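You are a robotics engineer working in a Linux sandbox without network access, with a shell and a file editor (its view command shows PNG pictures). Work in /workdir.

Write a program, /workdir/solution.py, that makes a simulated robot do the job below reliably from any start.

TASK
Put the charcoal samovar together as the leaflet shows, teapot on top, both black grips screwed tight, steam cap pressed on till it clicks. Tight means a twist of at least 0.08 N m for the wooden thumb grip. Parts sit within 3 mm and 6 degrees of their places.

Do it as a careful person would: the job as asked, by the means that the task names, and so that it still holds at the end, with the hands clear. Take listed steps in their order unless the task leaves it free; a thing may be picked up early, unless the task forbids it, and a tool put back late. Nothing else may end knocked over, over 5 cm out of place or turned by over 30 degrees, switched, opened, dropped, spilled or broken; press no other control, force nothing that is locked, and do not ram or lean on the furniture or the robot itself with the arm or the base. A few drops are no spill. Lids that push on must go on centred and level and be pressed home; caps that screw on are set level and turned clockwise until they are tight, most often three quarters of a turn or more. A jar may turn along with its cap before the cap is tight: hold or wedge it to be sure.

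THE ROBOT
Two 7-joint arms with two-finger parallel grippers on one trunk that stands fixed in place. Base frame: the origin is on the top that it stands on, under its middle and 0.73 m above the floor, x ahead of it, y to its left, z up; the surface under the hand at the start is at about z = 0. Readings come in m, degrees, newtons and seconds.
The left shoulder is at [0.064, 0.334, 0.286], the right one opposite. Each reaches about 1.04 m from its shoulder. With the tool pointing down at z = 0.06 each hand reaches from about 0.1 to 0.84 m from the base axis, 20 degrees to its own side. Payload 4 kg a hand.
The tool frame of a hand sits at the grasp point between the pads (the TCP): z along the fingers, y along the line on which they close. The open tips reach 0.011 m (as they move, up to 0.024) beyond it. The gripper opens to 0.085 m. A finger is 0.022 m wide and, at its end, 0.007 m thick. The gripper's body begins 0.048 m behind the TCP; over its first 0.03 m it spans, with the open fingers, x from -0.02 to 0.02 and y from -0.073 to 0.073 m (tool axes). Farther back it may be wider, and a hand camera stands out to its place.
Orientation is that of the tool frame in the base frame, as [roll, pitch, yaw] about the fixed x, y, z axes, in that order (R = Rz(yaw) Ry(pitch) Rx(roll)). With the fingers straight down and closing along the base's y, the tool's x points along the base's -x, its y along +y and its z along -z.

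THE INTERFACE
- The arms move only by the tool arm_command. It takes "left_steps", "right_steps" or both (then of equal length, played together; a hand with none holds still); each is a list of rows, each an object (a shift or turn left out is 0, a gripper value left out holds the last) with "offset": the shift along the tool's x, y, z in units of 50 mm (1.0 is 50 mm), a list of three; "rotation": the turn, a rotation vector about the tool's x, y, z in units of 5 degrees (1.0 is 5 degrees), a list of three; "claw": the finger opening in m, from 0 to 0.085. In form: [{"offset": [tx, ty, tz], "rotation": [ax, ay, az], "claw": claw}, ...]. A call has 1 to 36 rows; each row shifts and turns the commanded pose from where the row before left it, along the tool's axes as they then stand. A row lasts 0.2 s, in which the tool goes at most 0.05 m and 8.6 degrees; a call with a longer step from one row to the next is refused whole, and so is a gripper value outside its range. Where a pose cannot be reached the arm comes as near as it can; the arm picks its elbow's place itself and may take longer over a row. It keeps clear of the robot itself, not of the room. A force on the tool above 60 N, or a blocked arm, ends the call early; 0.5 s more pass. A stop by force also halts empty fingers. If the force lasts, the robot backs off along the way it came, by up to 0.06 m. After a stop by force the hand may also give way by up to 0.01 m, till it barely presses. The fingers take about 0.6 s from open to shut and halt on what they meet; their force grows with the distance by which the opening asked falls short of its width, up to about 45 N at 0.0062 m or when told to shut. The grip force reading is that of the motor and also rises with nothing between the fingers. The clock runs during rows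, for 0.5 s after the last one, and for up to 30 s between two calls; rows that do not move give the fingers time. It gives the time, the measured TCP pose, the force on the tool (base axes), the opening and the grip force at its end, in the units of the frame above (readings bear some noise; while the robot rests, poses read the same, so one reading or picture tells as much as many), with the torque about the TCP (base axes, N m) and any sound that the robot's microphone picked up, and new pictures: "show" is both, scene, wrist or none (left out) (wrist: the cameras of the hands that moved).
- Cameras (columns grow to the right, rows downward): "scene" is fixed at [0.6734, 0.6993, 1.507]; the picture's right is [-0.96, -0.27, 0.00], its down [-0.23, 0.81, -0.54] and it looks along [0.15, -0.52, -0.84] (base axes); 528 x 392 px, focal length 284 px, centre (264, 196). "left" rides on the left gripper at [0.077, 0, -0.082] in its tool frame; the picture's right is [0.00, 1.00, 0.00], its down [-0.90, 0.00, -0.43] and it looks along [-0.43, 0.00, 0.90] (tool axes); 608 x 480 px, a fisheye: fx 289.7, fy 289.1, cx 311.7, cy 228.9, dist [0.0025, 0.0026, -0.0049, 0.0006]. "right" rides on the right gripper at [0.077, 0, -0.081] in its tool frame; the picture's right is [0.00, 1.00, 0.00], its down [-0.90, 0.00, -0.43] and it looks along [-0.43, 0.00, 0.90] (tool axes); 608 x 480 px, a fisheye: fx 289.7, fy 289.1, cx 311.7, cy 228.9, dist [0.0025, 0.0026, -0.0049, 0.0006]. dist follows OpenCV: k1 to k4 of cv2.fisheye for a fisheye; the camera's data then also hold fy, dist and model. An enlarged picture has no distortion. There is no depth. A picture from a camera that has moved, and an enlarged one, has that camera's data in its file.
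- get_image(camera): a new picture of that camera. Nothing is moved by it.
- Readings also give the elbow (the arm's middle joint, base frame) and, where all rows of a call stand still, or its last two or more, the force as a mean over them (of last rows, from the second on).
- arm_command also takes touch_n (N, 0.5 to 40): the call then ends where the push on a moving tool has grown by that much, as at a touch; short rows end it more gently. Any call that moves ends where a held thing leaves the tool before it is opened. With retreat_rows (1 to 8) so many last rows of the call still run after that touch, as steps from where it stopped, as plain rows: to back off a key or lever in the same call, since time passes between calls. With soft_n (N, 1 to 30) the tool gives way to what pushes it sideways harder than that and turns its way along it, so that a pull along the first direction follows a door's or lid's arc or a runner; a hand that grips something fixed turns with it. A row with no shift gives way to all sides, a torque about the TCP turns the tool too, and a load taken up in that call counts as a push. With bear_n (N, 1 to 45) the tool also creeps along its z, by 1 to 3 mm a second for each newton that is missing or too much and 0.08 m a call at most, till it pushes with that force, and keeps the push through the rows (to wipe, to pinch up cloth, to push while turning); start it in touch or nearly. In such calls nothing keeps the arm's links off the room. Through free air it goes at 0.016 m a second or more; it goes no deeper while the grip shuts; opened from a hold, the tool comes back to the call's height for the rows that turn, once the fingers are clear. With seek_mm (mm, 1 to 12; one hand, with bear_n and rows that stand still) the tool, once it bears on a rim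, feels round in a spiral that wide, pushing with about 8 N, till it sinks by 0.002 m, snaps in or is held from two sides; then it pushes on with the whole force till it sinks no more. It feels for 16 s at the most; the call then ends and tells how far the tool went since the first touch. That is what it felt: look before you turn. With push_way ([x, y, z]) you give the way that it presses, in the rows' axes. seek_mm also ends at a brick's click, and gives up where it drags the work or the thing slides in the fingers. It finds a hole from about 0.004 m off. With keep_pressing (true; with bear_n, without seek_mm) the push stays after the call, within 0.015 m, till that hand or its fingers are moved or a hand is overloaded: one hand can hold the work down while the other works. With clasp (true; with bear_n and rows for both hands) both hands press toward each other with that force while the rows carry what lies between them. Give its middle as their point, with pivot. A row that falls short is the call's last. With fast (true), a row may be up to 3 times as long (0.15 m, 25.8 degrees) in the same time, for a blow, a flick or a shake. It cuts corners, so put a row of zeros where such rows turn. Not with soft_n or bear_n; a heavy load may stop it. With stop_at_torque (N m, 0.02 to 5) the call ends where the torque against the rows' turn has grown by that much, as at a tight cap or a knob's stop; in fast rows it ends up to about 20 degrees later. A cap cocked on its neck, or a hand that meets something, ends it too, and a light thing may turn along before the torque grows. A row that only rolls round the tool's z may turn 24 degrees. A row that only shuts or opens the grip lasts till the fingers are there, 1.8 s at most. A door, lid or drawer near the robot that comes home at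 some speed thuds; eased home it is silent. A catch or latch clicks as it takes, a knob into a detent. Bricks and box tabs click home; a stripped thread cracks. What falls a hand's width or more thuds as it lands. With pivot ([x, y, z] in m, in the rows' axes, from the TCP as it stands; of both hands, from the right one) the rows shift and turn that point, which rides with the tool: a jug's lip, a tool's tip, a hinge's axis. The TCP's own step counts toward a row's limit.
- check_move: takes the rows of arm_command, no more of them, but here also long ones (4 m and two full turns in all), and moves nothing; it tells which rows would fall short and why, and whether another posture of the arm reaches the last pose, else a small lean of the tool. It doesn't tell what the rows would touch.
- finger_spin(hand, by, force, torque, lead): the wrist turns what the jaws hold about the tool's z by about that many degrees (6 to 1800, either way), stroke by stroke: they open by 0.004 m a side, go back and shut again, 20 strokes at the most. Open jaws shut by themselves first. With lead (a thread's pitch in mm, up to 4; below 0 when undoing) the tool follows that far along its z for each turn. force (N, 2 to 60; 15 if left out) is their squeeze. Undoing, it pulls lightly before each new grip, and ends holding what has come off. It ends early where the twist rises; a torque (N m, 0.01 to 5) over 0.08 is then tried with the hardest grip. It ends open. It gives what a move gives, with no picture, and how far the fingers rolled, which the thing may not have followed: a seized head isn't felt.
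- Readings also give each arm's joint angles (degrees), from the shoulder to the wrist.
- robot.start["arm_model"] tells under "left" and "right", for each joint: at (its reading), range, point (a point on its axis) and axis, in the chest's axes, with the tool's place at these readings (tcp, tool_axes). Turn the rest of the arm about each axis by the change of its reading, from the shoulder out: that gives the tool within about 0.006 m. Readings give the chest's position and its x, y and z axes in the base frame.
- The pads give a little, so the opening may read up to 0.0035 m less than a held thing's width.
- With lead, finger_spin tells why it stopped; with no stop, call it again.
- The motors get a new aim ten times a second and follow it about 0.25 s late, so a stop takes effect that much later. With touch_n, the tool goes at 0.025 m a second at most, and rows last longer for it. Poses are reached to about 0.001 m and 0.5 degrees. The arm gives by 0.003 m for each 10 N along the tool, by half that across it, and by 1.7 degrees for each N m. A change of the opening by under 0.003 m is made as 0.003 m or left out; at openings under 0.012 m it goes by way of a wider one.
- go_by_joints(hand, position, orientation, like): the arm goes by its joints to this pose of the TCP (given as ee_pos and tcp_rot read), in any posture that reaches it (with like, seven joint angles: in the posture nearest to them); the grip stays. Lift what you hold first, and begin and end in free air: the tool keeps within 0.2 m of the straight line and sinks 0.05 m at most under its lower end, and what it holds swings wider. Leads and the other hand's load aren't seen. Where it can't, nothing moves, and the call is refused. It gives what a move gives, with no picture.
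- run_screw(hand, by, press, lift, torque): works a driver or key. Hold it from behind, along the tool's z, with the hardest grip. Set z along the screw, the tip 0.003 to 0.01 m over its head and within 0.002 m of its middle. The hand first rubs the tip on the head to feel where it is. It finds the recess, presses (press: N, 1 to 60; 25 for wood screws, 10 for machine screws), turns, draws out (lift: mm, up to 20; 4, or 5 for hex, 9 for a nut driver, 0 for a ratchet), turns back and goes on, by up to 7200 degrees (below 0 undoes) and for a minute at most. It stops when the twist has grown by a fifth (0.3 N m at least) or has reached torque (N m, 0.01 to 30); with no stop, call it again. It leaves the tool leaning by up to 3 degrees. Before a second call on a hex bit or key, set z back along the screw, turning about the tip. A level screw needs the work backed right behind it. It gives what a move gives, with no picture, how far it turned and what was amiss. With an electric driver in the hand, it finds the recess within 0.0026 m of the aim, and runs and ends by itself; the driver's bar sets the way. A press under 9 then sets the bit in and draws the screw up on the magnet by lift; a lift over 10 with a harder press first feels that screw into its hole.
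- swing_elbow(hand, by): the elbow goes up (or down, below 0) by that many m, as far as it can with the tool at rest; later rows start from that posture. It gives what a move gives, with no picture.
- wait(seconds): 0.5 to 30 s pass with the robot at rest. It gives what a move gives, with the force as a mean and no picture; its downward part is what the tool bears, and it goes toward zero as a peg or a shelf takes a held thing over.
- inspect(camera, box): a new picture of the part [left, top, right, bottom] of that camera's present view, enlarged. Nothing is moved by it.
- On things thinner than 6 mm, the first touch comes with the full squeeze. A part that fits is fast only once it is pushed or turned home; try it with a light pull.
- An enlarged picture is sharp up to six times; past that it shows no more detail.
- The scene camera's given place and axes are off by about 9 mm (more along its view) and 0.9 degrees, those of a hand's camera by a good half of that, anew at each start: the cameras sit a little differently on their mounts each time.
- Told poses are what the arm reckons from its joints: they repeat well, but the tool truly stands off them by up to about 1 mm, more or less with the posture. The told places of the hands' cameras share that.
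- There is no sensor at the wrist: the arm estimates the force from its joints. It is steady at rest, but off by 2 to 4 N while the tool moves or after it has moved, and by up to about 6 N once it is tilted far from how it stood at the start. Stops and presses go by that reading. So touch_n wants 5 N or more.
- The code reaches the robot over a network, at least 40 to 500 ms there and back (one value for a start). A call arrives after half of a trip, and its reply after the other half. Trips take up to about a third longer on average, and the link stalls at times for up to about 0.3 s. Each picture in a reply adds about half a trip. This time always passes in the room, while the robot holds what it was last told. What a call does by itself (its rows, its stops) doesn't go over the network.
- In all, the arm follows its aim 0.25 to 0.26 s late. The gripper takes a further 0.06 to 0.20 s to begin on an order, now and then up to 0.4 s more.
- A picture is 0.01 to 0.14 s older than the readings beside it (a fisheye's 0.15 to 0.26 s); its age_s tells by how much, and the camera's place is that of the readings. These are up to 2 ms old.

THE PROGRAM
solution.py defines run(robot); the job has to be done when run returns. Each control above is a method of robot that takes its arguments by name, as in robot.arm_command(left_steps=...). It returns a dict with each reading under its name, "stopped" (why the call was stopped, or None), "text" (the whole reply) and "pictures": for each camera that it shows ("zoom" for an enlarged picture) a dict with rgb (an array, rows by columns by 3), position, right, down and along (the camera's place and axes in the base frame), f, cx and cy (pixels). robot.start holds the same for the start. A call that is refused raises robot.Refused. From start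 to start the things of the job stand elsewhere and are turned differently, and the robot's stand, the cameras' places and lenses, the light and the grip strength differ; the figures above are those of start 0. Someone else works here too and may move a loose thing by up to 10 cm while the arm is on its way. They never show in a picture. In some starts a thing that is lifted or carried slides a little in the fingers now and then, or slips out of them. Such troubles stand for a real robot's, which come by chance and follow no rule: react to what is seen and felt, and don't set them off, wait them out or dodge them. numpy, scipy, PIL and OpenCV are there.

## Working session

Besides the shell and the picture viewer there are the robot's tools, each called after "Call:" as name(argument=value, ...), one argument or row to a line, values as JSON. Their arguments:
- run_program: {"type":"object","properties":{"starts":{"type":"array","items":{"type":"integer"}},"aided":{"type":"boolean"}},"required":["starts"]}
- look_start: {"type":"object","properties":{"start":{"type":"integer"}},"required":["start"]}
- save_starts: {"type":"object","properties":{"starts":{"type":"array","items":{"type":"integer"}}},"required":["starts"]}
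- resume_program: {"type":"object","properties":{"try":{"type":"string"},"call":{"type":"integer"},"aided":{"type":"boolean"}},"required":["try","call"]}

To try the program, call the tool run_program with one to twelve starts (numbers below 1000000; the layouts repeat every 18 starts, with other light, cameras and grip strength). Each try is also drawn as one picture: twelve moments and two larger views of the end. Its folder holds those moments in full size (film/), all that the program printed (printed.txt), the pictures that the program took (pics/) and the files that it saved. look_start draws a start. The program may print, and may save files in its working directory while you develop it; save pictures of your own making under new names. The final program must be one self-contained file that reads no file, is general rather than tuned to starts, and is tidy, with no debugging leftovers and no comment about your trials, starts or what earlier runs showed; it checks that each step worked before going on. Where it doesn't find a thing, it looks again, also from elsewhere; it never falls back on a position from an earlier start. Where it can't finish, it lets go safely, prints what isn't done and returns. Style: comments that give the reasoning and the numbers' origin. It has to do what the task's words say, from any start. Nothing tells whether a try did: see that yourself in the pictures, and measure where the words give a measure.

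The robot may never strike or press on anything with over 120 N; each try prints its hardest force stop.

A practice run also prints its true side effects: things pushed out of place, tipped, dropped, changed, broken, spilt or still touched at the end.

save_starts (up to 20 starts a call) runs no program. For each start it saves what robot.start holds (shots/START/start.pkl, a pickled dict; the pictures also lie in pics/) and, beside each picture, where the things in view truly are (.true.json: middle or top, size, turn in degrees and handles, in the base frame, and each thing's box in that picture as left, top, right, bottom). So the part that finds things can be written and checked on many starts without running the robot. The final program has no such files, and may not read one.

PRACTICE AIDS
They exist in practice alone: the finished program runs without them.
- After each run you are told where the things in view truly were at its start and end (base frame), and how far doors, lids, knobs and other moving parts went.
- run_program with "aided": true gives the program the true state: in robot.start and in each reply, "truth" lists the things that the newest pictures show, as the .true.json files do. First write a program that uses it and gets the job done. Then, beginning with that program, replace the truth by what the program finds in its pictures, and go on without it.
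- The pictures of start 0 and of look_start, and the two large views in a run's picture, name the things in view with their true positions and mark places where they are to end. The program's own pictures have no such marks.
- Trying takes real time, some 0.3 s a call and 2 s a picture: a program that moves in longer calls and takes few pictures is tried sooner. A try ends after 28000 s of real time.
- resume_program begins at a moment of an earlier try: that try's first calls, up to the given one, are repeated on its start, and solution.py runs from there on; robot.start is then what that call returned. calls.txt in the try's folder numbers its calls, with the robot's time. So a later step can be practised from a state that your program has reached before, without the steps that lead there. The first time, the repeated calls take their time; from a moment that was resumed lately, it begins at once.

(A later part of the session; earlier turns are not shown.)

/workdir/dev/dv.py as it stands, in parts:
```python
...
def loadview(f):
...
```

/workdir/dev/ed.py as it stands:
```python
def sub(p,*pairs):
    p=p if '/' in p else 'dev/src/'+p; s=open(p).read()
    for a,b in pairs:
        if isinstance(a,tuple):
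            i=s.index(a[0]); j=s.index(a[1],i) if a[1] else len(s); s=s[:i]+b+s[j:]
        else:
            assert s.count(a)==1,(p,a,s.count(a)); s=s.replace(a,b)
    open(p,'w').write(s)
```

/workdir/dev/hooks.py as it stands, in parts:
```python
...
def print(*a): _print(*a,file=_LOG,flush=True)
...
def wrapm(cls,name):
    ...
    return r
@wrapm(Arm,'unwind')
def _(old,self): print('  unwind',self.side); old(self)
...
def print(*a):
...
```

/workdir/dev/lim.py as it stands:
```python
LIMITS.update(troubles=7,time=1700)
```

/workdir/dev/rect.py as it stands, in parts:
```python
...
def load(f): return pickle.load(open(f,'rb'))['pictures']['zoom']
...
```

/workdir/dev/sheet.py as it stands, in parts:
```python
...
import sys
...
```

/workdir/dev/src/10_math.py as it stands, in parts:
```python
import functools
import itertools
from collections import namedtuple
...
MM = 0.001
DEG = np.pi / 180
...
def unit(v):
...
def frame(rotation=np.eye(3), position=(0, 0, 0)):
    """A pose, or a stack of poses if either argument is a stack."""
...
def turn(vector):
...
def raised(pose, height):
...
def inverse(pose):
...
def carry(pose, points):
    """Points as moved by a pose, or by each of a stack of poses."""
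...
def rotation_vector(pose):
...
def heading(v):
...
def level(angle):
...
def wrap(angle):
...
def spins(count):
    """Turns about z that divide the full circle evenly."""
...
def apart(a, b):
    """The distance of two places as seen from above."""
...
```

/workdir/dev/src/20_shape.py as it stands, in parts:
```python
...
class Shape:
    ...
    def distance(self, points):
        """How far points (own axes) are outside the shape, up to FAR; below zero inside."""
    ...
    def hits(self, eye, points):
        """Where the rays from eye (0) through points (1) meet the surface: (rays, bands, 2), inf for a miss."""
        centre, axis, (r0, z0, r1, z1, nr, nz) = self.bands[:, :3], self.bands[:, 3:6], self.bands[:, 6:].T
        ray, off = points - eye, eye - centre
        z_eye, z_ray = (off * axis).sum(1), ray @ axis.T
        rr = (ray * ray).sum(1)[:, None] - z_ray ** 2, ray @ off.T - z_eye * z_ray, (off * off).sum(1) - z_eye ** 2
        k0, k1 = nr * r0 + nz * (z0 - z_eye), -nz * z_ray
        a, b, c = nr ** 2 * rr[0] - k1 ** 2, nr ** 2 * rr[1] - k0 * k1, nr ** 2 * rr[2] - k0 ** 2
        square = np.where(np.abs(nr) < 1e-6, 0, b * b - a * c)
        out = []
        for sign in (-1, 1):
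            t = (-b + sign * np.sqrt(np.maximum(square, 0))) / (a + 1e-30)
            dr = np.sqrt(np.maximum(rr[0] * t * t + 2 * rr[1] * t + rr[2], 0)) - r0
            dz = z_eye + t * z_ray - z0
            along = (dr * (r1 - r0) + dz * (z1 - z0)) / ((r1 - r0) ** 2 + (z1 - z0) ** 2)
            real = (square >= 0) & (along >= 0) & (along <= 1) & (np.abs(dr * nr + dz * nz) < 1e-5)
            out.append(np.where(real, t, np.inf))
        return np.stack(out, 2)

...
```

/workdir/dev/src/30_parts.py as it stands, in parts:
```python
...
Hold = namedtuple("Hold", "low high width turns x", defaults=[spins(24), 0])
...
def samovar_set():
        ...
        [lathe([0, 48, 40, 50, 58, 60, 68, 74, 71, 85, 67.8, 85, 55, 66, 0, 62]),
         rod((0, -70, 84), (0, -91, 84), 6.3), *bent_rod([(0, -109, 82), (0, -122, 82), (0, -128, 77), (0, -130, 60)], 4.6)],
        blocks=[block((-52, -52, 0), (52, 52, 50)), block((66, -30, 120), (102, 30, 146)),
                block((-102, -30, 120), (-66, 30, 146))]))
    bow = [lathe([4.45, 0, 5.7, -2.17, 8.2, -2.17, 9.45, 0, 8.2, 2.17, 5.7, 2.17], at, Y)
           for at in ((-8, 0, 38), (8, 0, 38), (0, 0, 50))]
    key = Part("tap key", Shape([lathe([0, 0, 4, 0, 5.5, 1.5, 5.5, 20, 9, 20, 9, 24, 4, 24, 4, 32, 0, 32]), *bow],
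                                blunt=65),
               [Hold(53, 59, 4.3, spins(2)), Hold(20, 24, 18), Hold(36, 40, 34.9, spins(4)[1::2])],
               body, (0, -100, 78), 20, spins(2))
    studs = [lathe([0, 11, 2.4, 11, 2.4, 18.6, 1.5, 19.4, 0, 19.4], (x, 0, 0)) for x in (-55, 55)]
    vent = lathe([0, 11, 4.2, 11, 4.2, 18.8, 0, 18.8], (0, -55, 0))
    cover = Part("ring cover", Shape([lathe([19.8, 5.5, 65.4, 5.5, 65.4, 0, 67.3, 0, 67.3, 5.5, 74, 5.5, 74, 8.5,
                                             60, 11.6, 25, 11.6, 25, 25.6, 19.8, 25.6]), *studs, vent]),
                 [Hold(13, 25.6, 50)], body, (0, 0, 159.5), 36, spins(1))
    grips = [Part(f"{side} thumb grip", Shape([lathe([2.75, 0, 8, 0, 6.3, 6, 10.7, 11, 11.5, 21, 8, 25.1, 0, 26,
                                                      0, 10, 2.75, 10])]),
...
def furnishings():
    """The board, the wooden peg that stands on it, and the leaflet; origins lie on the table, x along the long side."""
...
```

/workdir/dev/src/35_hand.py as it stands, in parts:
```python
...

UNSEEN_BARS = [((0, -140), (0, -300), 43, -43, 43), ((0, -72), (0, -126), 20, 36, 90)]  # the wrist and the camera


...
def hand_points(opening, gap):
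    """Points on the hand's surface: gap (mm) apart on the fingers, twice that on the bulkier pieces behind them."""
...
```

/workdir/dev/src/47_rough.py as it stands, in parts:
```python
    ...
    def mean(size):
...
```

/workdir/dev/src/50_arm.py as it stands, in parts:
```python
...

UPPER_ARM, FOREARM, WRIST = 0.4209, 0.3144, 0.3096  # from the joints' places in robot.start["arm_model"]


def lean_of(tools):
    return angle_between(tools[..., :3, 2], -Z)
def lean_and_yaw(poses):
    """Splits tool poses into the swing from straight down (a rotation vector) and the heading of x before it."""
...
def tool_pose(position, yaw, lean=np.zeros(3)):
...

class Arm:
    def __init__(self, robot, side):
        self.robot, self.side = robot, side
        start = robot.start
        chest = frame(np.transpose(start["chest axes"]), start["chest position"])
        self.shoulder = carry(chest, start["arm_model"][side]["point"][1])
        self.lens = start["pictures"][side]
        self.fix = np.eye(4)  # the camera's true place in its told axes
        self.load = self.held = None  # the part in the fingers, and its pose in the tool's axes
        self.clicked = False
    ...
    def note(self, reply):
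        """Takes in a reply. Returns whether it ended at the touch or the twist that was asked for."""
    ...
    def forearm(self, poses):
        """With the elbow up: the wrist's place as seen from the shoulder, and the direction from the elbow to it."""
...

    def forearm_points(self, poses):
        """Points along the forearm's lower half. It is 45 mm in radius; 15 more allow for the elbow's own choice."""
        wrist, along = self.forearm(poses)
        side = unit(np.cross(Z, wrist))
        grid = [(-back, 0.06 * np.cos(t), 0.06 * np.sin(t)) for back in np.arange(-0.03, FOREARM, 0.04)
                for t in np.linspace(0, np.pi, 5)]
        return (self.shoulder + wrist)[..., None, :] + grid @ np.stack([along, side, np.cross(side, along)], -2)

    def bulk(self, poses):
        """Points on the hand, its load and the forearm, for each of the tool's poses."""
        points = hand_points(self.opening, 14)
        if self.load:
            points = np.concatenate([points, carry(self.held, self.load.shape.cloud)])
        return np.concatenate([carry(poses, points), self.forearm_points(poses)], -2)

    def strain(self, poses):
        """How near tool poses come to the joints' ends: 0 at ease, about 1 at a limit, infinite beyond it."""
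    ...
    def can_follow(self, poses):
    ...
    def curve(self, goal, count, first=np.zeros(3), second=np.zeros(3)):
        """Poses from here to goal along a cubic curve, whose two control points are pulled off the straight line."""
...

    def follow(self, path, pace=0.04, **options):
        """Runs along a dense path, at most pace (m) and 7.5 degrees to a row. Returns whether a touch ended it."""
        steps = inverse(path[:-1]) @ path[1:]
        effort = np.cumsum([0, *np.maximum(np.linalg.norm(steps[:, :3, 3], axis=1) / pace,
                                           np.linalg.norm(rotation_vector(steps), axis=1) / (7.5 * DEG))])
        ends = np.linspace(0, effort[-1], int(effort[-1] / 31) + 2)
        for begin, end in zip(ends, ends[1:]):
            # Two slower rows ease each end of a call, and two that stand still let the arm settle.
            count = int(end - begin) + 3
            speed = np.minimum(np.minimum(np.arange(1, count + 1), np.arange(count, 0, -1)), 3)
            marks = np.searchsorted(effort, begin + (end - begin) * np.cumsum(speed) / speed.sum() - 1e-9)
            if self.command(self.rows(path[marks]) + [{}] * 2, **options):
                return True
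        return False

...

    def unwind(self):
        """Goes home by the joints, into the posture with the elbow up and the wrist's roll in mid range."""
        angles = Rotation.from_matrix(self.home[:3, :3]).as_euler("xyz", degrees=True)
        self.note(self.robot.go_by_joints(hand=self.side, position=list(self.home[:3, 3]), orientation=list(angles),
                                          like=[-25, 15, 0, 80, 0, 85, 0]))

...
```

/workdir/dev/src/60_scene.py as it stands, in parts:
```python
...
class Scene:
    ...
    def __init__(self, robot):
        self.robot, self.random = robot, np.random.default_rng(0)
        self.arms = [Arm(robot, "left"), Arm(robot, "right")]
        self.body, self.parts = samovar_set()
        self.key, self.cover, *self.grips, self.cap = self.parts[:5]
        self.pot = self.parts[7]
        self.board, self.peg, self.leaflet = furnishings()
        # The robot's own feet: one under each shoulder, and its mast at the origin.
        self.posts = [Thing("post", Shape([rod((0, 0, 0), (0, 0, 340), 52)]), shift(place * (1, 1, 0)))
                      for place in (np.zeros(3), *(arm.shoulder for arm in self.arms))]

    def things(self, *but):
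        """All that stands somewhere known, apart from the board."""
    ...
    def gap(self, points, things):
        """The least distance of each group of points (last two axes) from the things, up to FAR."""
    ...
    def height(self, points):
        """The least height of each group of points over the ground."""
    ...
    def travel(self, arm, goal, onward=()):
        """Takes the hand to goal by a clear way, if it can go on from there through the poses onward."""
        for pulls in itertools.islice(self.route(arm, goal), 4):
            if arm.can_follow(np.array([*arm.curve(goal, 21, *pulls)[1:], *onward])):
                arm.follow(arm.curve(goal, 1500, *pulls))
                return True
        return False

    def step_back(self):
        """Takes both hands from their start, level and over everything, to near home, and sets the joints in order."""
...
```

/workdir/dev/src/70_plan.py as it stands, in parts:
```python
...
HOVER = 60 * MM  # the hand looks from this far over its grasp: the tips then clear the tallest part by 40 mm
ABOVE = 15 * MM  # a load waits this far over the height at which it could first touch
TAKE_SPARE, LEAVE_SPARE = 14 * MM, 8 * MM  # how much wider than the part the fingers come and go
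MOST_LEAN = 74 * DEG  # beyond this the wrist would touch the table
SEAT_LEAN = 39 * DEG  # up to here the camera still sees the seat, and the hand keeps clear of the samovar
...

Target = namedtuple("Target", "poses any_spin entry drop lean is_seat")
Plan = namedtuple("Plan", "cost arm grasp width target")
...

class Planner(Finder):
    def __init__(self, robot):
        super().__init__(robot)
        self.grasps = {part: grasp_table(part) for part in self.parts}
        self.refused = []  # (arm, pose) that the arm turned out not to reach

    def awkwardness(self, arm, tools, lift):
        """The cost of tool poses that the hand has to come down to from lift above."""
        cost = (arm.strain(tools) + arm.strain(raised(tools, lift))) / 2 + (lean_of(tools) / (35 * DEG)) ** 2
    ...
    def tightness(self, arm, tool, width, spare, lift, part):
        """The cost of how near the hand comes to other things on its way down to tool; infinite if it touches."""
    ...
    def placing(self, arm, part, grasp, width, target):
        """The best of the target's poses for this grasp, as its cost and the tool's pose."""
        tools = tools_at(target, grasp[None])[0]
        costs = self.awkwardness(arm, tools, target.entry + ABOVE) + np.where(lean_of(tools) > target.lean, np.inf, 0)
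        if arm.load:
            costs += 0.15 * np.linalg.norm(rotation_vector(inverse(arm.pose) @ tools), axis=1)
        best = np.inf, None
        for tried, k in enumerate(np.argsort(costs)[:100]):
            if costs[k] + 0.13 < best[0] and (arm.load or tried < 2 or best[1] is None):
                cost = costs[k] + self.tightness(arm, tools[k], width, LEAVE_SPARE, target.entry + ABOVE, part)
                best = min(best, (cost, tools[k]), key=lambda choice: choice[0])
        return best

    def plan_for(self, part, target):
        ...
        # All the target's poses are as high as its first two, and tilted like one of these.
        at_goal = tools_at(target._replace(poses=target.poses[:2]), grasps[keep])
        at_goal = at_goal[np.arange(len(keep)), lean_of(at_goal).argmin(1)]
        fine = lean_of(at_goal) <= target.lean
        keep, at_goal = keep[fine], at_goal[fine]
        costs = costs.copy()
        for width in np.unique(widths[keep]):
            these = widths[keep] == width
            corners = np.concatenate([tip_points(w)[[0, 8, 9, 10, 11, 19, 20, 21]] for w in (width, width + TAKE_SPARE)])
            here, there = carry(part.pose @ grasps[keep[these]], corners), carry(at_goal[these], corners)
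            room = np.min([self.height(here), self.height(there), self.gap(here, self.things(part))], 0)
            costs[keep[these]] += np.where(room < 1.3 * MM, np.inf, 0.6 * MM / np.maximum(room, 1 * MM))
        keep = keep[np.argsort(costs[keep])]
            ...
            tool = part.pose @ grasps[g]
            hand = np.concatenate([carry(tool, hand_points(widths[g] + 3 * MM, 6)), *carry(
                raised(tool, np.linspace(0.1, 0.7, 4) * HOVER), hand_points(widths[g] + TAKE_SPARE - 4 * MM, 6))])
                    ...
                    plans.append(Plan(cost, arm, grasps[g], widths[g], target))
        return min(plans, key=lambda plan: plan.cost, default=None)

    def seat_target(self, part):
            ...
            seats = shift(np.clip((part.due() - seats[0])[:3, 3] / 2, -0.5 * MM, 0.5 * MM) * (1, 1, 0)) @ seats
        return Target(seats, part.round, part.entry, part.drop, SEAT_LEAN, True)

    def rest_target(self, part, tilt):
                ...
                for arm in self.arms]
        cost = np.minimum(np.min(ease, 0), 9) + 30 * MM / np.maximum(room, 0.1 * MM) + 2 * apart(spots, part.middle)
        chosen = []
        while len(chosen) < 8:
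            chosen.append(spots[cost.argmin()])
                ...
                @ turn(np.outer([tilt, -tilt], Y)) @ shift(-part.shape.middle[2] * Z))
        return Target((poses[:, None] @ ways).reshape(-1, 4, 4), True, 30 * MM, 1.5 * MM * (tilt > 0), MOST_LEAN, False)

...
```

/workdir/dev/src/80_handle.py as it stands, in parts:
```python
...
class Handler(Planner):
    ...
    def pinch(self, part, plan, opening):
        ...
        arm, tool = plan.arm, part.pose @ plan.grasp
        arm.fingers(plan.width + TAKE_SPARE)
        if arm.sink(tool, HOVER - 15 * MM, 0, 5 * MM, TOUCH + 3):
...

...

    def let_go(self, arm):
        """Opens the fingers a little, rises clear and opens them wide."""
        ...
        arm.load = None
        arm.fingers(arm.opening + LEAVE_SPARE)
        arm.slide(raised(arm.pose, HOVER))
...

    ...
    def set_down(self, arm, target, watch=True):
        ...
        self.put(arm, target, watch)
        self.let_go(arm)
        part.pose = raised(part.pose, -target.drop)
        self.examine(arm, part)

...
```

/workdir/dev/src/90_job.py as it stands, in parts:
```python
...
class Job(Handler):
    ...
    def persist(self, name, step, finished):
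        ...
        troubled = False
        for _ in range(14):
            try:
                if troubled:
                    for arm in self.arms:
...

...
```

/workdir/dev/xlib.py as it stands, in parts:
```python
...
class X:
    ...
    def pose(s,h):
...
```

```bash
cd /workdir; export OMP_NUM_THREADS=1; python - <<'E'
exec(open('dev/ed.py').read())
sub('35_hand.py',('''UNSEEN_BARS = [((0, -140), (0, -300), 43, -43, 43), ((0, -72), (0, -126), 20, 36, 90)]  # the wrist and the camera
''','''# The wrist, the camera, and the block on the other side.
UNSEEN_BARS = [((0, -140), (0, -300), 43, -43, 43), ((0, -72), (0, -126), 20, 36, 90), ((0, -78), (0, -140), 16, -52, -36)]
'''))
sub('30_parts.py',('[Hold(53, 59, 4.3, spins(2)), Hold(20, 24, 18), Hold(36, 40, 34.9, spins(4)[1::2])]','[Hold(53, 59, 4.3, spins(2)), Hold(36, 40, 34.9, spins(4)[1::2])]'))
sub('70_plan.py',
('''TAKE_SPARE, LEAVE_SPARE = 14 * MM, 8 * MM  # how much wider than the part the fingers come and go''','''SPARE, SEAT_SPARE = 14 * MM, 8 * MM  # how much wider than the part the fingers come and go: on the board, at a seat'''),
('"poses any_spin entry drop lean is_seat"','"poses any_spin entry drop lean spare is_seat"'),
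('tools[k], width, LEAVE_SPARE, target.entry','tools[k], width, target.spare, target.entry'),
('(width, width + TAKE_SPARE)','(width, width + SPARE)'),
(('''            hand = np.concatenate([carry(tool, hand_points(widths[g] + 3''','''        return min(plans'''),
'''            cost = taking + self.tightness(arm, tool, widths[g], SPARE, HOVER, part)
            if np.isfinite(cost) and gets_past(part, grasps[g], tool, widths[g], SPARE):
                leaving, tool = self.placing(arm, part, grasps[g], widths[g], target)
                if np.isfinite(leaving) and gets_past(part, grasps[g], tool, widths[g], target.spare):
                    plans.append(Plan(cost + leaving, arm, grasps[g], widths[g], target))
'''),
('''class Planner(Finder):''','''def gets_past(part, grasp, tool, width, spare):
    """Whether the opened hand clears the part itself on its way straight down to tool, or straight up from there."""
    hand = np.concatenate([carry(tool, hand_points(width + 3 * MM, 6)), *carry(
        raised(tool, np.linspace(0.1, 0.7, 4) * HOVER), hand_points(width + spare - 4 * MM, 6))])
    return part.shape.distance(carry(grasp @ inverse(tool), hand)).min() > 0.3 * MM


class Planner(Finder):'''),
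('part.drop, SEAT_LEAN, True)','part.drop, SEAT_LEAN, SEAT_SPARE, True)'),
('MOST_LEAN, False)','MOST_LEAN, SPARE, False)'),
('''        self.refused = []  # (arm, pose) that the arm turned out not to reach
''',''))
sub('80_handle.py',('plan.width + TAKE_SPARE','plan.width + SPARE'),('def let_go(self, arm):','def let_go(self, arm, spare=SEAT_SPARE):'),('arm.opening + LEAVE_SPARE','arm.opening + spare'),
('''        self.let_go(arm)
        part.pose = raised(part.pose, -target.drop)''','''        self.let_go(arm, target.spare)
        part.pose = raised(part.pose, -target.drop)'''))
sub('60_scene.py',('''        self.board, self.peg, self.leaflet = furnishings()
''','''        self.board, self.peg, self.leaflet = furnishings()
        self.refused = []  # (arm, pose) that the arm turned out not to reach
'''))
E
grep -n "TAKE_SPARE\|LEAVE_SPARE" dev/src/* dev/*.py | cut -c1-120
cat > dev/e_elbow.py <<'E'
import pickle
def run(robot):
    J=Job(robot); log=[]
    def rec(a,kind,rows=None): log.append(dict(side=a.side,kind=kind,rows=rows,q=a.reply[a.side+'_joint angles'],elbow=a.reply[a.side+'_elbow'],pose=a.pose,t=a.reply['time'],stopped=a.reply['stopped']))
    old=Arm.command
    def cmd(self,rows,**o):
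        r=old(self,rows,**o); rec(self,'rows',rows); return r
    Arm.command=cmd
    try:
        J.step_back(); rng=np.random.default_rng(1)
        a=J.arms[1]; rec(a,'start')
        for k in range(46):
            while 1:
                p=np.array([rng.uniform(.2,.75),rng.uniform(-.5,.2),rng.uniform(.33,.4)])
                T=tool_pose(p,rng.uniform(-np.pi,np.pi),level(rng.uniform(0,7))*rng.uniform(0,1)**2*70*DEG)
                if a.strain(T)<1.5 and np.isfinite(a.strain(a.curve(T,30)[2:])).all() and a.can_follow(a.curve(T,21)[1:]): break
            a.follow(a.curve(T,1500))
            if k>=16:
                try: a.note(robot.swing_elbow(hand=a.side,by=0.3)); rec(a,'swing')
                except Exception as e: print(k,e)
                if k<19: print(a.reply['text'][:300])
    finally: pickle.dump((log,robot.start['arm_model'],robot.start['chest position'],robot.start['chest axes']),open('elbow.pkl','wb'))
E
dev/build.sh dev/e_elbow.py
```

```text
dev/t17.py:22:            w=min(W[g]+TAKE_SPARE,OPEN)
dev/t26.py:13:    corners = np.concatenate([tip_points(w)[[0, 8, 9, 10, 11, 19, 20, 21]] for w in (w, w + TAKE_SPARE)])
dev/t26.py:25:                pts=np.concatenate([carry(tool, hand_points(w, 6)), arm.forearm_points(tool),*carry(raised
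dev/t26.py:26:                hand = np.concatenate([carry(tool, hand_points(widths[g] + 3 * MM, 6)), *carry(raised(tool
1939 solution.py
```

Call:
run_program(
  starts=[0],
  aided=true,
)

```text
start 0: the program ran to its end; ended at 312 s after 129 calls; force stops 0; side effects: none; picture: runs/033_start0/film.png
truly, at the start (base frame, m): charcoal samovar middle [0.456, -0.102, 0.112], turned 135.0 degrees; tap key middle [0.663, -0.082, 0.042], turned -48.0 degrees; ring cover middle [0.615, -0.321, 0.025], turned -44.0 degrees; chimney damper middle [0.732, -0.212, 0.025], turned -117.0 degrees; teapot crown middle [0.595, 0.001, 0.035], turned -75.0 degrees; brewing teapot middle [0.218, -0.003, 0.045], turned 83.0 degrees; leaf infuser middle [0.187, 0.269, 0.031], turned -49.0 degrees; teapot cover middle [0.367, 0.19, 0.027], turned -37.0 degrees; wooden thumb grip middle [0.617, -0.129, 0.025], turned -60.0 degrees; wooden thumb grip middle [0.7, -0.109, 0.025], turned -17.0 degrees; steam cap middle [0.67, -0.2, 0.021], turned -177.0 degrees; samovar leaflet middle [0.35, -0.463, 0.133], turned 147.0 degrees; samovar board middle [0.48, -0.078, 0.018], turned 135.0 degrees
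truly, at the end (base frame, m): charcoal samovar middle [0.456, -0.102, 0.112], turned 135.0 degrees; tap key middle [0.663, -0.082, 0.042], turned -48.0 degrees; ring cover middle [0.615, -0.321, 0.025], turned -44.0 degrees; chimney damper middle [0.732, -0.212, 0.025], turned -117.0 degrees; teapot crown middle [0.595, 0.001, 0.035], turned -75.0 degrees; brewing teapot middle [0.218, -0.003, 0.045], turned 83.0 degrees; leaf infuser middle [0.187, 0.269, 0.031], turned -49.0 degrees; teapot cover middle [0.367, 0.19, 0.027], turned -37.0 degrees; wooden thumb grip middle [0.617, -0.129, 0.025], turned -60.0 degrees; wooden thumb grip middle [0.7, -0.109, 0.025], turned -17.0 degrees; steam cap middle [0.67, -0.2, 0.021], turned -177.0 degrees; samovar board middle [0.48, -0.078, 0.018], turned 135.0 degrees
time: 113.3
left_ee_pos: [0.444, 0.5113, 0.371]
left_tcp_rot: [179.9, 0.0, 24.8]
left_ft_force: [-2.7, 0.0, -1.5]
left_ft_torque: [0.2, -0.08, 0.16]
left_opening: 0.0851
left_gripper_force: 0.0
left_joint angles: [-24.6, 15.2, 1.3, 76.8, -0.4, 88.0, 1.0]
left_elbow: [0.1579, 0.3809, 0.6919]
right_ee
time: 119.0
left_ee_pos: [0.444, 0.5113, 0.371]
left_tcp_rot: [179.9, 0.0, 24.8]
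left_ft_force: [-2.7, -0.1, -1.5]
left_ft_torque: [0.22, -0.08, 0.16]
left_opening: 0.0851
left_gripper_force: 0.2
left_joint angles: [-24.6, 15.2, 1.3, 76.8, -0.4, 88.0, 1.0]
left_elbow: [0.1579, 0.3809, 0.6919]
right_
time: 124.3
left_ee_pos: [0.444, 0.5113, 0.371]
left_tcp_rot: [179.9, 0.0, 24.9]
left_ft_force: [-2.7, 0.0, -1.4]
left_ft_torque: [0.2, -0.08, 0.17]
left_opening: 0.0851
left_gripper_force: 0.1
left_joint angles: [-24.6, 15.2, 1.3, 76.8, -0.4, 88.0, 1.0]
left_elbow: [0.1579, 0.3809, 0.6919]
right_ee
```

```bash
cd /workdir; export OMP_NUM_THREADS=1; cat > dev/t30.py <<'E'
exec(open('/workdir/dev/dv.py').read())
np.set_printoptions(precision=2)
log,model,cp,ca=pickle.load(open('runs/033_start0/elbow.pkl','rb'))
chest=frame(np.transpose(ca),cp); M=model['right']; sh=carry(chest,M['point'][1])
def swivel(e,pose):
    w=pose[:3,3]-WRIST*pose[:3,2]-sh; u=unit(w); up=unit(Z-u*u[2]); side=np.cross(up,u); d=np.array(e)-sh
    return np.arctan2(d@side,d@up)/DEG, np.linalg.norm(w), heading(w)/DEG
if __name__=='__main__':
  t=0
  for l in log:
    if l['side']!='right': continue
    s=swivel(l['elbow'],l['pose'])
    print('%-5s dt %.1f sw %5.0f span %.2f bear %4.0f lean %3.0f roll %4.0f ez %.2f q %s %s'%(l['kind'],l['t']-t,*s,lean_of(l['pose'])/DEG,wrap(lean_and_yaw(l['pose'])[1]-s[2]*DEG)/DEG,l['elbow'][2],np.round(l['q']).astype(int),l['stopped'] or '')); t=l['t']
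E
python dev/t30.py
```

```text
rows  dt 18.6 sw   -72 span 0.55 bear  -12 lean   0 roll -168 ez 0.58 q [118 -46  72  84  45 107 144] 
start dt 8.2 sw    -2 span 0.58 bear  -25 lean   0 roll   -0 ez 0.69 q [-24  15   0  77   0  88  -1] 
rows  dt 4.7 sw   -13 span 0.62 bear   43 lean  11 roll  -60 ez 0.66 q [ 32  29 -20  63  -2  91 -67] 
rows  dt 4.5 sw    -1 span 0.40 bear   59 lean  67 roll -138 ez 0.70 q [  56   13   -3  115   44  105 -148] 
rows  dt 6.1 sw   -10 span 0.30 bear    6 lean  59 roll   94 ez 0.70 q [ 34 -13  22 134  86  34  23] 
rows  dt 4.5 sw     2 span 0.38 bear  108 lean  51 roll   95 ez 0.71 q [ 68  -1 -36 119  43  91  87] 
rows  dt 6.9 sw     1 span 0.54 bear   26 lean  40 roll  -23 ez 0.69 q [ 32  16   8  85  38  81 -28] 
rows  dt 5.3 sw   -22 span 0.64 bear   39 lean  45 roll   64 ez 0.61 q [ 26  39 -29  58 -24 106  48] 
rows  dt 4.7 sw    -2 span 0.52 bear  -35 lean   6 roll  115 ez 0.71 q [-32   3   3  90  -6  87 114] 
rows  dt 4.1 sw   -13 span 0.57 bear   35 lean  16 roll  132 ez 0.69 q [ 11  16 -34  78  -7  93 123] 
rows  dt 4.4 sw    -1 span 0.48 bear   66 lean  13 roll   15 ez 0.71 q [ 31   1 -34  98  13  78  14] 
rows  dt 4.7 sw     0 span 0.58 bear  -10 lean  14 roll  -19 ez 0.68 q [ -6  19   5  76  -4  71 -17] 
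rows  dt 3.5 sw    -2 span 0.46 bear    8 lean  23 roll  -74 ez 0.71 q [ 11  -1   3 104  10  97 -75] 
rows  dt 6.3 sw   -14 span 0.72 bear   49 lean  59 roll   45 ez 0.49 q [ 47  61 -10  20  67  87  47] 
rows  dt 4.9 sw   -18 span 0.66 bear   19 lean   1 roll  -23 ez 0.62 q [  9  37 -23  52  13  94 -31] 
rows  dt 4.5 sw   -34 span 0.67 bear   43 lean   2 roll   54 ez 0.60 q [ 28  42 -42  44  29 101  40] 
rows  dt 5.7 sw   -10 span 0.69 bear   70 lean  10 roll -121 ez 0.61 q [  66   40  -10   37   17  103 -121] 
rows  dt 3.5 sw   -11 span 0.53 bear   23 lean   6 roll  -25 ez 0.69 q [ -1  14 -31  88   2  79 -32] 
rows  dt 5.7 sw   -45 span 0.67 bear   11 lean   7 roll  135 ez 0.59 q [ -8  45 -55  46  30  99 116] 
swing dt 2.5 sw   -10 span 0.67 bear   10 lean   7 roll  135 ez 0.62 q [  6  38 -10  47   0  95 131] 
rows  dt 4.7 sw    -5 span 0.71 bear  -10 lean  28 roll   48 ez 0.57 q [-10  47   0  25 -25  93  44] 
swing dt 1.0 sw    -5 span 0.71 bear  -10 lean  28 roll   48 ez 0.57 q [-10  47   0  25 -25  93  44] 
rows  dt 4.3 sw    11 span 0.67 bear   49 lean  16 roll  -68 ez 0.61 q [ 55  40  17  47  -7 110 -61] 
swing dt 1.0 sw    11 span 0.67 bear   49 lean  16 roll  -68 ez 0.61 q [ 55  40  17  47  -7 110 -61] 
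rows  dt 3.9 sw   -67 span 0.40 bear  -45 lean  26 roll    5 ez 0.61 q [ 47 -40  35 117   9  75 -55] 
swing dt 3.6 sw   -32 span 0.40 bear  -45 lean  26 roll    5 ez 0.66 q [  7 -27  27 117 -12  76 -20] 
rows  dt 5.1 sw    -1 span 0.47 bear   39 lean   2 roll   39 ez 0.71 q [ 40  -1   1 102  -1  81  40] 
swing dt 1.0 sw    -1 span 0.47 bear   39 lean   1 roll   39 ez 0.71 q [ 40  -1   1 102  -1  81  40] 
rows  dt 4.3 sw    -2 span 0.34 bear   56 lean  64 roll  -42 ez 0.70 q [ 48   8  -7 127  33 102 -54] 
swing dt 1.0 sw    -2 span 0.34 bear   56 lean  64 roll  -42 ez 0.70 q [ 48   8  -7 127  33 102 -54] 
rows  dt 3.7 sw    -5 span 0.43 bear   21 lean   5 roll   15 ez 0.70 q [ 39  -9  15 109   2  84  11] 
swing dt 1.0 sw    -5 span 0.43 bear   21 lean   5 roll   15 ez 0.70 q [ 39  -9  15 109   2  84  11] 
rows  dt 3.0 sw    -3 span 0.51 bear  -19 lean   0 roll   74 ez 0.71 q [25 -1 43 94  1 87 73] 
swing dt 0.9 sw    -3 span 0.51 bear  -19 lean   0 roll   74 ez 0.71 q [25 -1 43 94  1 87 73] 
rows  dt 4.4 sw    14 span 0.60 bear   39 lean   1 roll  -81 ez 0.67 q [ 57  25  29  70 -13  87 -70] 
swing dt 1.8 sw     2 span 0.60 bear   39 lean   1 roll  -81 ez 0.67 q [ 43  24   7  69  -3  86 -78] 
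rows  dt 6.5 sw    -1 span 0.48 bear   25 lean   0 roll  113 ez 0.71 q [ 17  -4  -7 100   0  84 114] 
swing dt 1.0 sw    -1 span 0.48 bear   25 lean   0 roll  114 ez 0.71 q [ 17  -4  -7 100   0  84 114] 
rows  dt 2.2 sw     1 span 0.44 bear   26 lean   1 roll  109 ez 0.70 q [ 16 -10  -7 107  -1  84 112] 
swing dt 1.0 sw     1 span 0.44 bear   26 lean   0 roll  109 ez 0.70 q [ 16 -10  -7 107  -1  84 112] 
rows  dt 5.9 sw   -30 span 0.37 bear   13 lean  58 roll   97 ez 0.67 q [132 -26 102 122   2  -3  94] 
swing dt 4.0 sw   -15 span 0.37 bear   13 lean  58 roll   98 ez 0.69 q [143 -16 123 122  81 -15  11] 
rows  dt 5.4 sw   -55 span 0.50 bear    4 lean  24 roll  157 ez 0.63 q [123 -37  78  96  56  79 113] 
swing dt 2.4 sw   -13 span 0.50 bear    4 lean  24 roll  157 ez 0.70 q [127 -11 114  96  22  57 142] 
rows  dt 5.7 sw    20 span 0.45 bear  -12 lean  12 roll   27 ez 0.69 q [103  13 132 106 -14  72  47] 
rows  dt 5.5 sw    50 span 0.43 bear  -38 lean   0 roll  -92 ez 0.64 q [ 57  32 137 111 -21  93 -46] 
swing dt 2.3 sw    19 span 0.43 bear  -38 lean   0 roll  -92 ez 0.69 q [ 97  17 152 111  -8  84 -73] 
rows  dt 3.0 sw   -12 span 0.54 bear  -22 lean   1 roll -142 ez 0.70 q [ 106  -11  120   88    9   87 -150] 
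swing dt 1.0 sw   -12 span 0.54 bear  -22 lean   1 roll -142 ez 0.70 q [ 106  -11  120   88    9   87 -150] 
rows  dt 6.5 sw    28 span 0.44 bear   25 lean  21 roll  -18 ez 0.68 q [137  18 135 108   7  80   6] 
swing dt 1.2 sw    23 span 0.44 bear   25 lean  21 roll  -18 ez 0.69 q [144  16 138 108  10  81   2] 
rows  dt 6.4 sw    26 span 0.60 bear   59 lean   6 roll   89 ez 0.66 q [ 89  26  51  73 -14  92 107] 
swing dt 2.2 sw     7 span 0.60 bear   60 lean   6 roll   89 ez 0.67 q [70 22 17 72 -1 90 95] 
rows  dt 4.4 sw    -4 span 0.48 bear   36 lean   0 roll    9 ez 0.71 q [ 65  -4  28 101   2  83   6] 
swing dt 1.0 sw    -4 span 0.48 bear   36 lean   0 roll    9 ez 0.71 q [ 65  -4  28 101   2  83   6] 
rows  dt 2.7 sw    10 span 0.53 bear   43 lean  32 roll    4 ez 0.69 q [ 66  16  31  88   7 106  14] 
swing dt 1.0 sw    10 span 0.53 bear   43 lean  32 roll    4 ez 0.69 q [ 66  16  31  88   7 106  14] 
rows  dt 6.7 sw   -42 span 0.44 bear   26 lean  67 roll  134 ez 0.61 q [-17  41 -69 106 -35 -11 177] 
swing dt 4.8 sw   -16 span 0.44 bear   26 lean  67 roll  134 ez 0.67 q [  3  26 -32 106  57 -18  71] 
rows  dt 5.7 sw   -12 span 0.48 bear   33 lean   1 roll    8 ez 0.70 q [-50   9 -92  97   8  84  -1] 
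swing dt 1.0 sw   -13 span 0.48 bear   33 lean   1 roll    8 ez 0.70 q [-50   9 -92  97   8  84  -1] 
rows  dt 5.3 sw   -54 span 0.64 bear   37 lean   7 roll  139 ez 0.59 q [  8  44 -73  58  44 109 111] 
swing dt 2.6 sw   -15 span 0.64 bear   37 lean   6 roll  138 ez 0.65 q [ 25  30 -22  59  14  98 131] 
rows  dt 5.7 sw     0 span 0.59 bear   26 lean   3 roll    2 ez 0.69 q [30 16  5 74  1 92  4] 
rows  dt 5.5 sw     3 span 0.56 bear   12 lean   0 roll -131 ez 0.70 q [  33    7   25   83   -3   91 -127] 
swing dt 1.0 sw     3 span 0.56 bear   12 lean   0 roll -131 ez 0.70 q [  33    7   25   83   -3   91 -127] 
rows  dt 7.1 sw   -39 span 0.46 bear   -8 lean   0 roll   89 ez 0.66 q [ 59 -26  34 104  15  98  56] 
swing dt 1.7 sw   -23 span 0.46 bear   -8 lean   0 roll   89 ez 0.68 q [ 36 -21  25 104   9  95  70] 
rows  dt 7.3 sw    -1 span 0.53 bear   20 lean  13 roll -143 ez 0.70 q [  22    8    3   89    0   96 -142] 
swing dt 1.0 sw    -1 span 0.53 bear   20 lean  13 roll -143 ez 0.70 q [  22    8    3   89    0   96 -142] 
rows  dt 5.8 sw   -19 span 0.67 bear   44 lean   3 roll  -21 ez 0.63 q [ 34  36 -24  46  13  98 -29] 
swing dt 1.5 sw    -8 span 0.67 bear   44 lean   3 roll  -21 ez 0.63 q [ 40  34  -8  46   3  97 -24] 
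rows  dt 3.5 sw     0 span 0.42 bear   30 lean   1 roll   -9 ez 0.70 q [ 25 -12  -3 111   1  81  -8] 
swing dt 1.0 sw     0 span 0.42 bear   30 lean   1 roll   -9 ez 0.70 q [ 25 -12  -3 111   1  81  -8] 
rows  dt 5.3 sw    -9 span 0.68 bear   21 lean   4 roll  130 ez 0.62 q [ 17  38  -8  44   2  97 127] 
swing dt 1.0 sw    -9 span 0.68 bear   21 lean   4 roll  130 ez 0.62 q [ 17  38  -8  44   2  97 126] 
rows  dt 3.7 sw    -1 span 0.67 bear   62 lean   9 roll   31 ez 0.62 q [ 62  37   0  48  -4 103  31] 
swing dt 1.0 sw    -1 span 0.67 bear   62 lean   9 roll   31 ez 0.62 q [ 62  37   0  48  -4 103  31] 
rows  dt 2.9 sw    -6 span 0.58 bear   40 lean  41 roll   37 ez 0.65 q [ 35  29  -8  74 -38  70  47] 
swing dt 1.0 sw    -6 span 0.58 bear   40 lean  41 roll   37 ez 0.65 q [ 35  29  -8  74 -38  70  47] 
```

```bash
cd /workdir; export OMP_NUM_THREADS=1; grep -v "^left\|^right\|^time" runs/033_start0/printed.txt | head; python - <<'E'
exec(open('dev/ed.py').read())
sub('50_arm.py',
(('''    def forearm_points(self, poses):''','''    def bulk(self'''),
'''    def forearm_points(self, poses, swings=(-25, 0, 25)):
        """Points on the forearm (48 mm in radius), with the elbow swung aside from its top by each of swings."""
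        wrist, along = self.forearm(poses)
        side = unit(np.cross(Z, wrist))
        grid = [(-back, *0.048 * level(t * DEG)[:2]) for back in np.arange(-0.03, FOREARM + 0.05, 0.04)
                for t in range(0, 360, 45)]
        points = grid @ np.stack([along, side, np.cross(side, along)], -2)
        return (self.shoulder + wrist)[..., None, :] + np.concatenate(
            [carry(turn(unit(wrist) * angle * DEG), points) for angle in swings], -2)

'''),
('''    def unwind(self):''','''    def lift_elbow(self):
        """Swings the elbow back to its top, if it has strayed from there."""
        wrist, along = self.forearm(self.pose)
        if np.linalg.norm(self.shoulder + wrist - FOREARM * along - self.reply[self.side + "_elbow"]) > 0.07:
            with contextlib.suppress(self.robot.Refused):  # it is as high as it can get
                self.note(self.robot.swing_elbow(hand=self.side, by=0.3))

    def unwind(self):'''),
('''    def follow(self, path, pace=0.04, **options):
        """Runs along a dense path, at most pace (m) and 7.5 degrees to a row. Returns whether a touch ended it."""
        steps = inverse(path[:-1]) @ path[1:]
        effort = np.cumsum([0, *np.maximum(np.linalg.norm(steps[:, :3, 3], axis=1) / pace,
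                                           np.linalg.norm(rotation_vector(steps), axis=1) / (7.5 * DEG))])
''','''    def follow(self, path, pace=PACE, **options):
        """Runs along a dense path. Returns whether a touch ended it."""
        effort = rows_needed(path, pace)
'''),
('''class Arm:
''','''def rows_needed(path, pace=PACE):
    """How many rows it takes to each pose of a path, with at most pace (m) and 7.5 degrees to a row."""
    steps = inverse(path[:-1]) @ path[1:]
    return np.cumsum([0, *np.maximum(np.linalg.norm(steps[:, :3, 3], axis=1) / pace,
                                     np.linalg.norm(rotation_vector(steps), axis=1) / (7.5 * DEG))])


class Arm:
'''),
('''robot.start["arm_model"]

''','''robot.start["arm_model"]
PACE = 0.04  # m to a row in free air: four fifths of what is allowed

'''))
sub('10_math.py',('import functools\n','import contextlib\nimport functools\n'))
sub('60_scene.py',
('''                arm.follow(arm.curve(goal, 1500, *pulls))
                return True
        return False
''','''                self.go_along(arm, arm.curve(goal, 1501, *pulls), [goal, *onward][-1])
                return True
        return False

    def go_along(self, arm, path, purpose):
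        """Follows a path. If the arm is blocked, it backs off, and the pose that it was bound for is given up."""
        # As the hand turns, the elbow may swing out by 90 degrees. Where the forearm could then touch something,
        # the arm halts every five rows to lift the elbow.
        points = arm.forearm_points(path[::30], (-90, -70, -50, 50, 70, 90))
        risky = np.minimum(self.gap(points, self.things()), self.height(points)) < 20 * MM
        effort, halts = rows_needed(path), []
        for k in 30 * np.flatnonzero(risky[1:]):
            if not halts or effort[k + 30] - effort[halts[-1]] > 5:
                halts.append(k)
        for begin, end in itertools.pairwise(sorted({0, *halts, len(path) - 1})):
            if begin in halts:
                arm.lift_elbow()
            try:
                arm.follow(path[begin:end + 1])
            except Trouble:
                if "left the tool" not in arm.reply["stopped"]:
                    self.refused.append((arm, purpose))
                    done = np.abs(path - arm.pose).sum((1, 2)).argmin()
                    arm.follow(path[done::-1][:500], PACE / 2)
                raise
        if risky[-1]:
            arm.lift_elbow()
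'''))
sub('90_job.py',('''        for _ in range(14):
            try:
''','''        for attempt in range(14):
            if attempt % 5 == 0:  # what could not be reached then may be reached from another side now
                self.refused.clear()
            try:
'''))
E
python dev/t4.py 3 8 2 5 17 2>&1 | cut -c1-170
```

```text
start 3 2.3
   tap key        right c 3.64 w 35 lean   1->  0 tip [-0. -3. 39.] REST [0.41 0.1 ]  routes 11 4.1s
   tap key        left  c 8.81 w 35 lean  40-> 60 tip [ 0.  1. 32.] REST [0.6  0.02]  routes 11 1.8s
   tap key        left  c 1.88 w 4 lean   0->  0 tip [-0.  0. 51.] seat side [-6. -0.  0.] sl 7 routes 11 1.2s
   eft thumb grip right c 1.65 w 23 lean  10-> 10 tip [ 1. -0. 13.] seat side [-3.  1. -4.] sl 7 routes 11 0.8s
   steam cap      right c 4.26 w 16 lean  16-> 33 tip [-0. -6.  1.] REST [ 0.64 -0.33]  routes 11 1.8s
   steam cap      right c 3.63 w 16 lean  37-> 38 tip [-0. -1.  4.] REST [ 0.63 -0.34]  routes 11 0.3s
   steam cap      right c 3.12 w 16 lean  14-> 20 tip [-0. -1.  4.] seat side [-9. -0.  0.] sl 11 routes 11 2.2s
start 8 2.3
   tap key        right c 3.43 w 35 lean   0->  0 tip [ 0.  3. 39.] REST [0.29 0.24]  routes 11 3.8s
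   tap key        right c 9.24 w 35 lean  40-> 60 tip [-0. -1. 32.] REST [0.22 0.25]  routes 11 1.1s
   tap key        right c 1.96 w 4 lean   0->  0 tip [-0.  0. 51.] seat side [-6.  0.  0.] sl 7 routes 11 1.7s
start 2 2.1
   steam cap      right c 3.67 w 16 lean  40-> 35 tip [ 0. -1.  8.] REST [ 0.57 -0.33]  routes 11 0.4s
   steam cap      right c 3.61 w 16 lean  35-> 40 tip [ 1. -2.  7.] REST [ 0.53 -0.29]  routes 11 0.3s
   steam cap      right c 2.74 w 16 lean  20-> 10 tip [-1.  2.  3.] seat side [-3. -0. -0.] sl 11 routes 11 3.3s
   teapot cover   left  c 2.04 w 14 lean  23-> 10 tip [ 0.  0. 19.] seat side [-5.  1. -1.] sl 6 routes 11 2.8s
start 5 2.1
   ght thumb grip right c 4.18 w 23 lean  43-> 30 tip [-1. -2. 10.] seat side [-3.  2. -2.] sl 11 routes 11 1.6s
start 17 2.2
   ght thumb grip right c 4.17 w 23 lean  40-> 35 tip [ 5. -3. 15.] REST [ 0.61 -0.37]  routes 11 0.4s
   ght thumb grip right c 3.61 w 23 lean  35-> 40 tip [ 2. -1. 13.] REST [ 0.57 -0.33]  routes 11 0.3s
   ght thumb grip right c 1.85 w 23 lean  20-> 10 tip [ 1. -1. 12.] seat side [-3. -1. -4.] sl 7 routes 11 1.4s
```

```bash
cd /workdir; export OMP_NUM_THREADS=1; python dev/sheet.py viz/a.png 3 0.7 runs/031_start8/05[5-9]*.jpg runs/031_start8/06[01]*.jpg; python - <<'E'
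exec(open('/workdir/dev/dv.py').read())
v=loadview(glob.glob('runs/031_start8/060*.pkl')[0]); print(v.camera[:3,3], v.d['pose'][:3,3], (v.told@inverse(MOUNT))[:3,3],v.free.mean())
E
```

```text
[0.1792 0.3307 0.1573] [0.2804 0.2941 0.0247] [0.2608 0.3002 0.1037] 0.9738573407202216
```

View /workdir/viz/a.png

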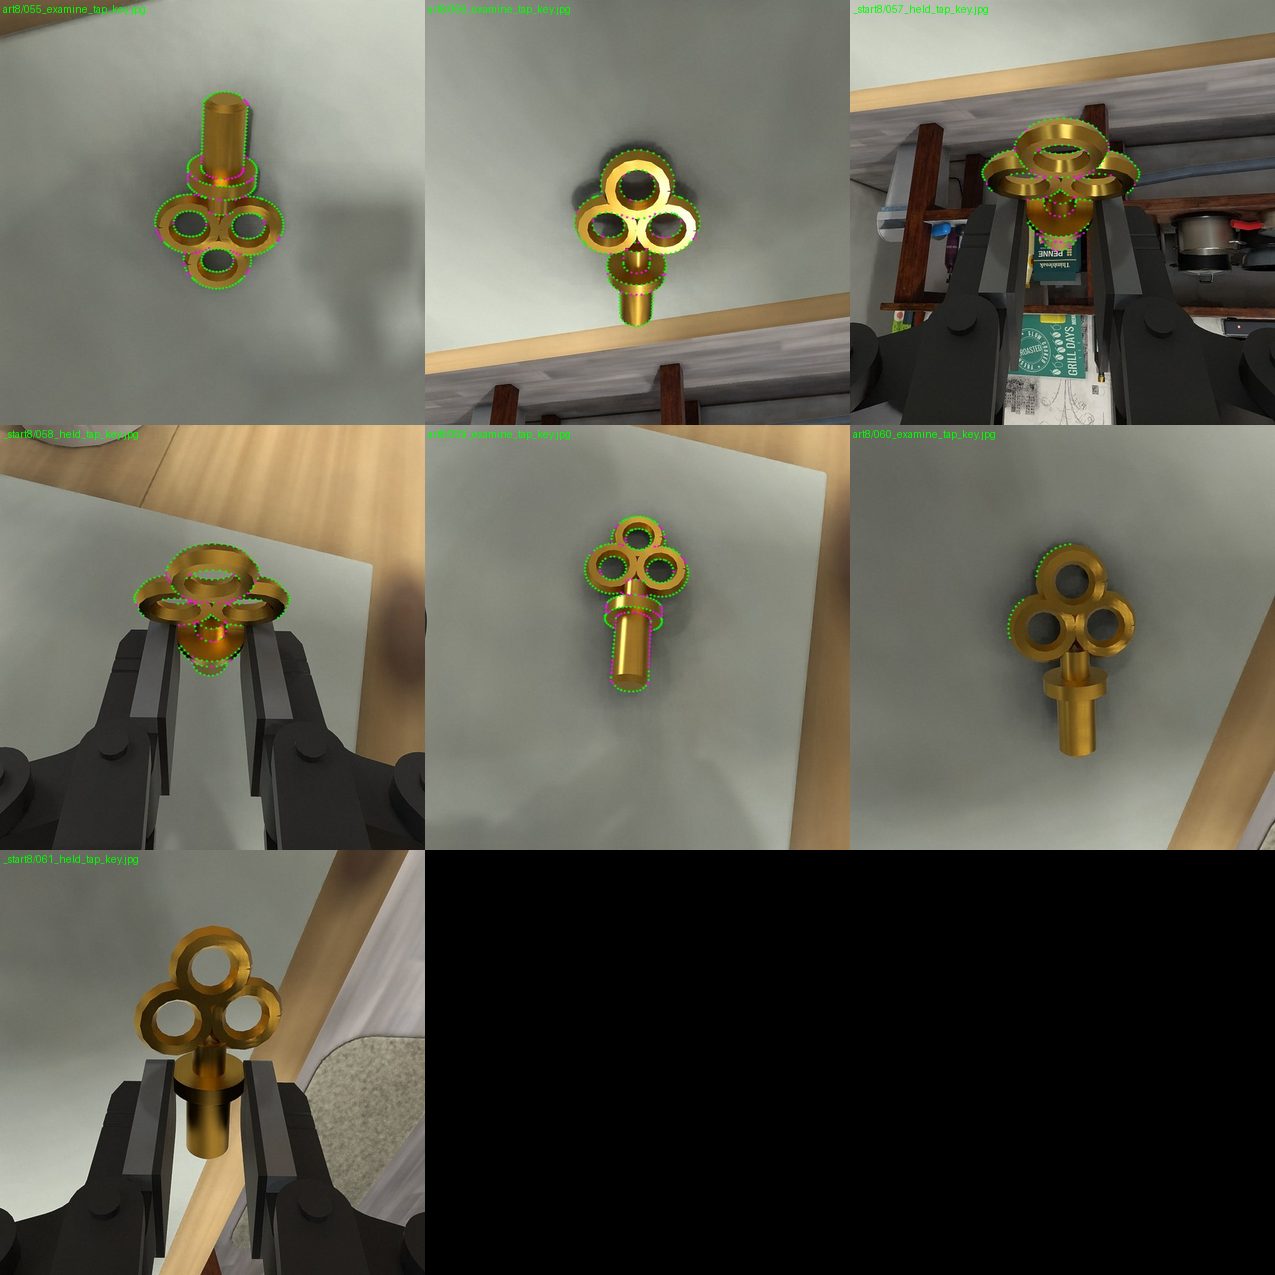

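```bash
cd /workdir; export OMP_NUM_THREADS=1; python - <<'E'
exec(open('dev/ed.py').read())
sub('20_shape.py',("real = (square >= 0) & (along >= 0)","real = (square >= 0) & (t > 0) & (along >= 0)"))
sub('70_plan.py',("""+ 2 * apart(spots, part.middle)
""","""+ 2 * apart(spots, part.middle)
        cost += 8 * np.maximum(0.32 - spots[:, 0], 0)  # close to the robot, its arms are in each other's way
"""))
sub('dev/hooks.py',("""@wrapm(Arm,'unwind')""","""@wrapm(Arm,'lift_elbow')
def _(old,self):
    e=np.array(self.reply[self.side+'_elbow']); t=self.reply['time']; old(self)
    if self.reply['time']>t: print('  elbow',self.side,e,'->',np.array(self.reply[self.side+'_elbow']),'lean %.0f'%(lean_of(self.pose)/DEG))
@wrapm(Arm,'unwind')"""))
E
python dev/t4.py 3 8 2>&1 | cut -c1-170; dev/build.sh dev/truthscene.py dev/hooks.py dev/lim.py
```

```text
start 3 2.5
   tap key        right c 3.64 w 35 lean   1->  0 tip [-0. -3. 39.] REST [0.41 0.1 ]  routes 11 4.2s
   tap key        left  c 8.81 w 35 lean  40-> 60 tip [ 0.  1. 32.] REST [0.41 0.11]  routes 11 0.8s
   tap key        left  c 1.96 w 4 lean   0->  0 tip [-0.  0. 51.] seat side [-6. -0.  0.] sl 7 routes 11 0.8s
   eft thumb grip right c 1.65 w 23 lean  10-> 10 tip [ 1. -0. 13.] seat side [-3.  1. -4.] sl 7 routes 11 0.8s
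   steam cap      right c 4.26 w 16 lean  16-> 33 tip [-0. -6.  1.] REST [ 0.64 -0.33]  routes 11 1.8s
   steam cap      right c 3.63 w 16 lean  37-> 38 tip [-0. -1.  4.] REST [ 0.63 -0.34]  routes 11 0.3s
   steam cap      right c 3.12 w 16 lean  14-> 20 tip [-0. -1.  4.] seat side [-9. -0.  0.] sl 11 routes 11 2.2s
start 8 2.1
   tap key        right c 3.43 w 35 lean   0->  0 tip [ 0.  3. 39.] REST [0.26 0.22]  routes 11 3.5s
   tap key        right c 9.30 w 35 lean  30-> 70 tip [-0. -0. 32.] REST [0.26 0.3 ]  routes 11 1.1s
   tap key        right c 2.11 w 4 lean   0->  0 tip [-0.  0. 51.] seat side [-6.  0.  0.] sl 7 routes 11 0.7s
2143 solution.py
```

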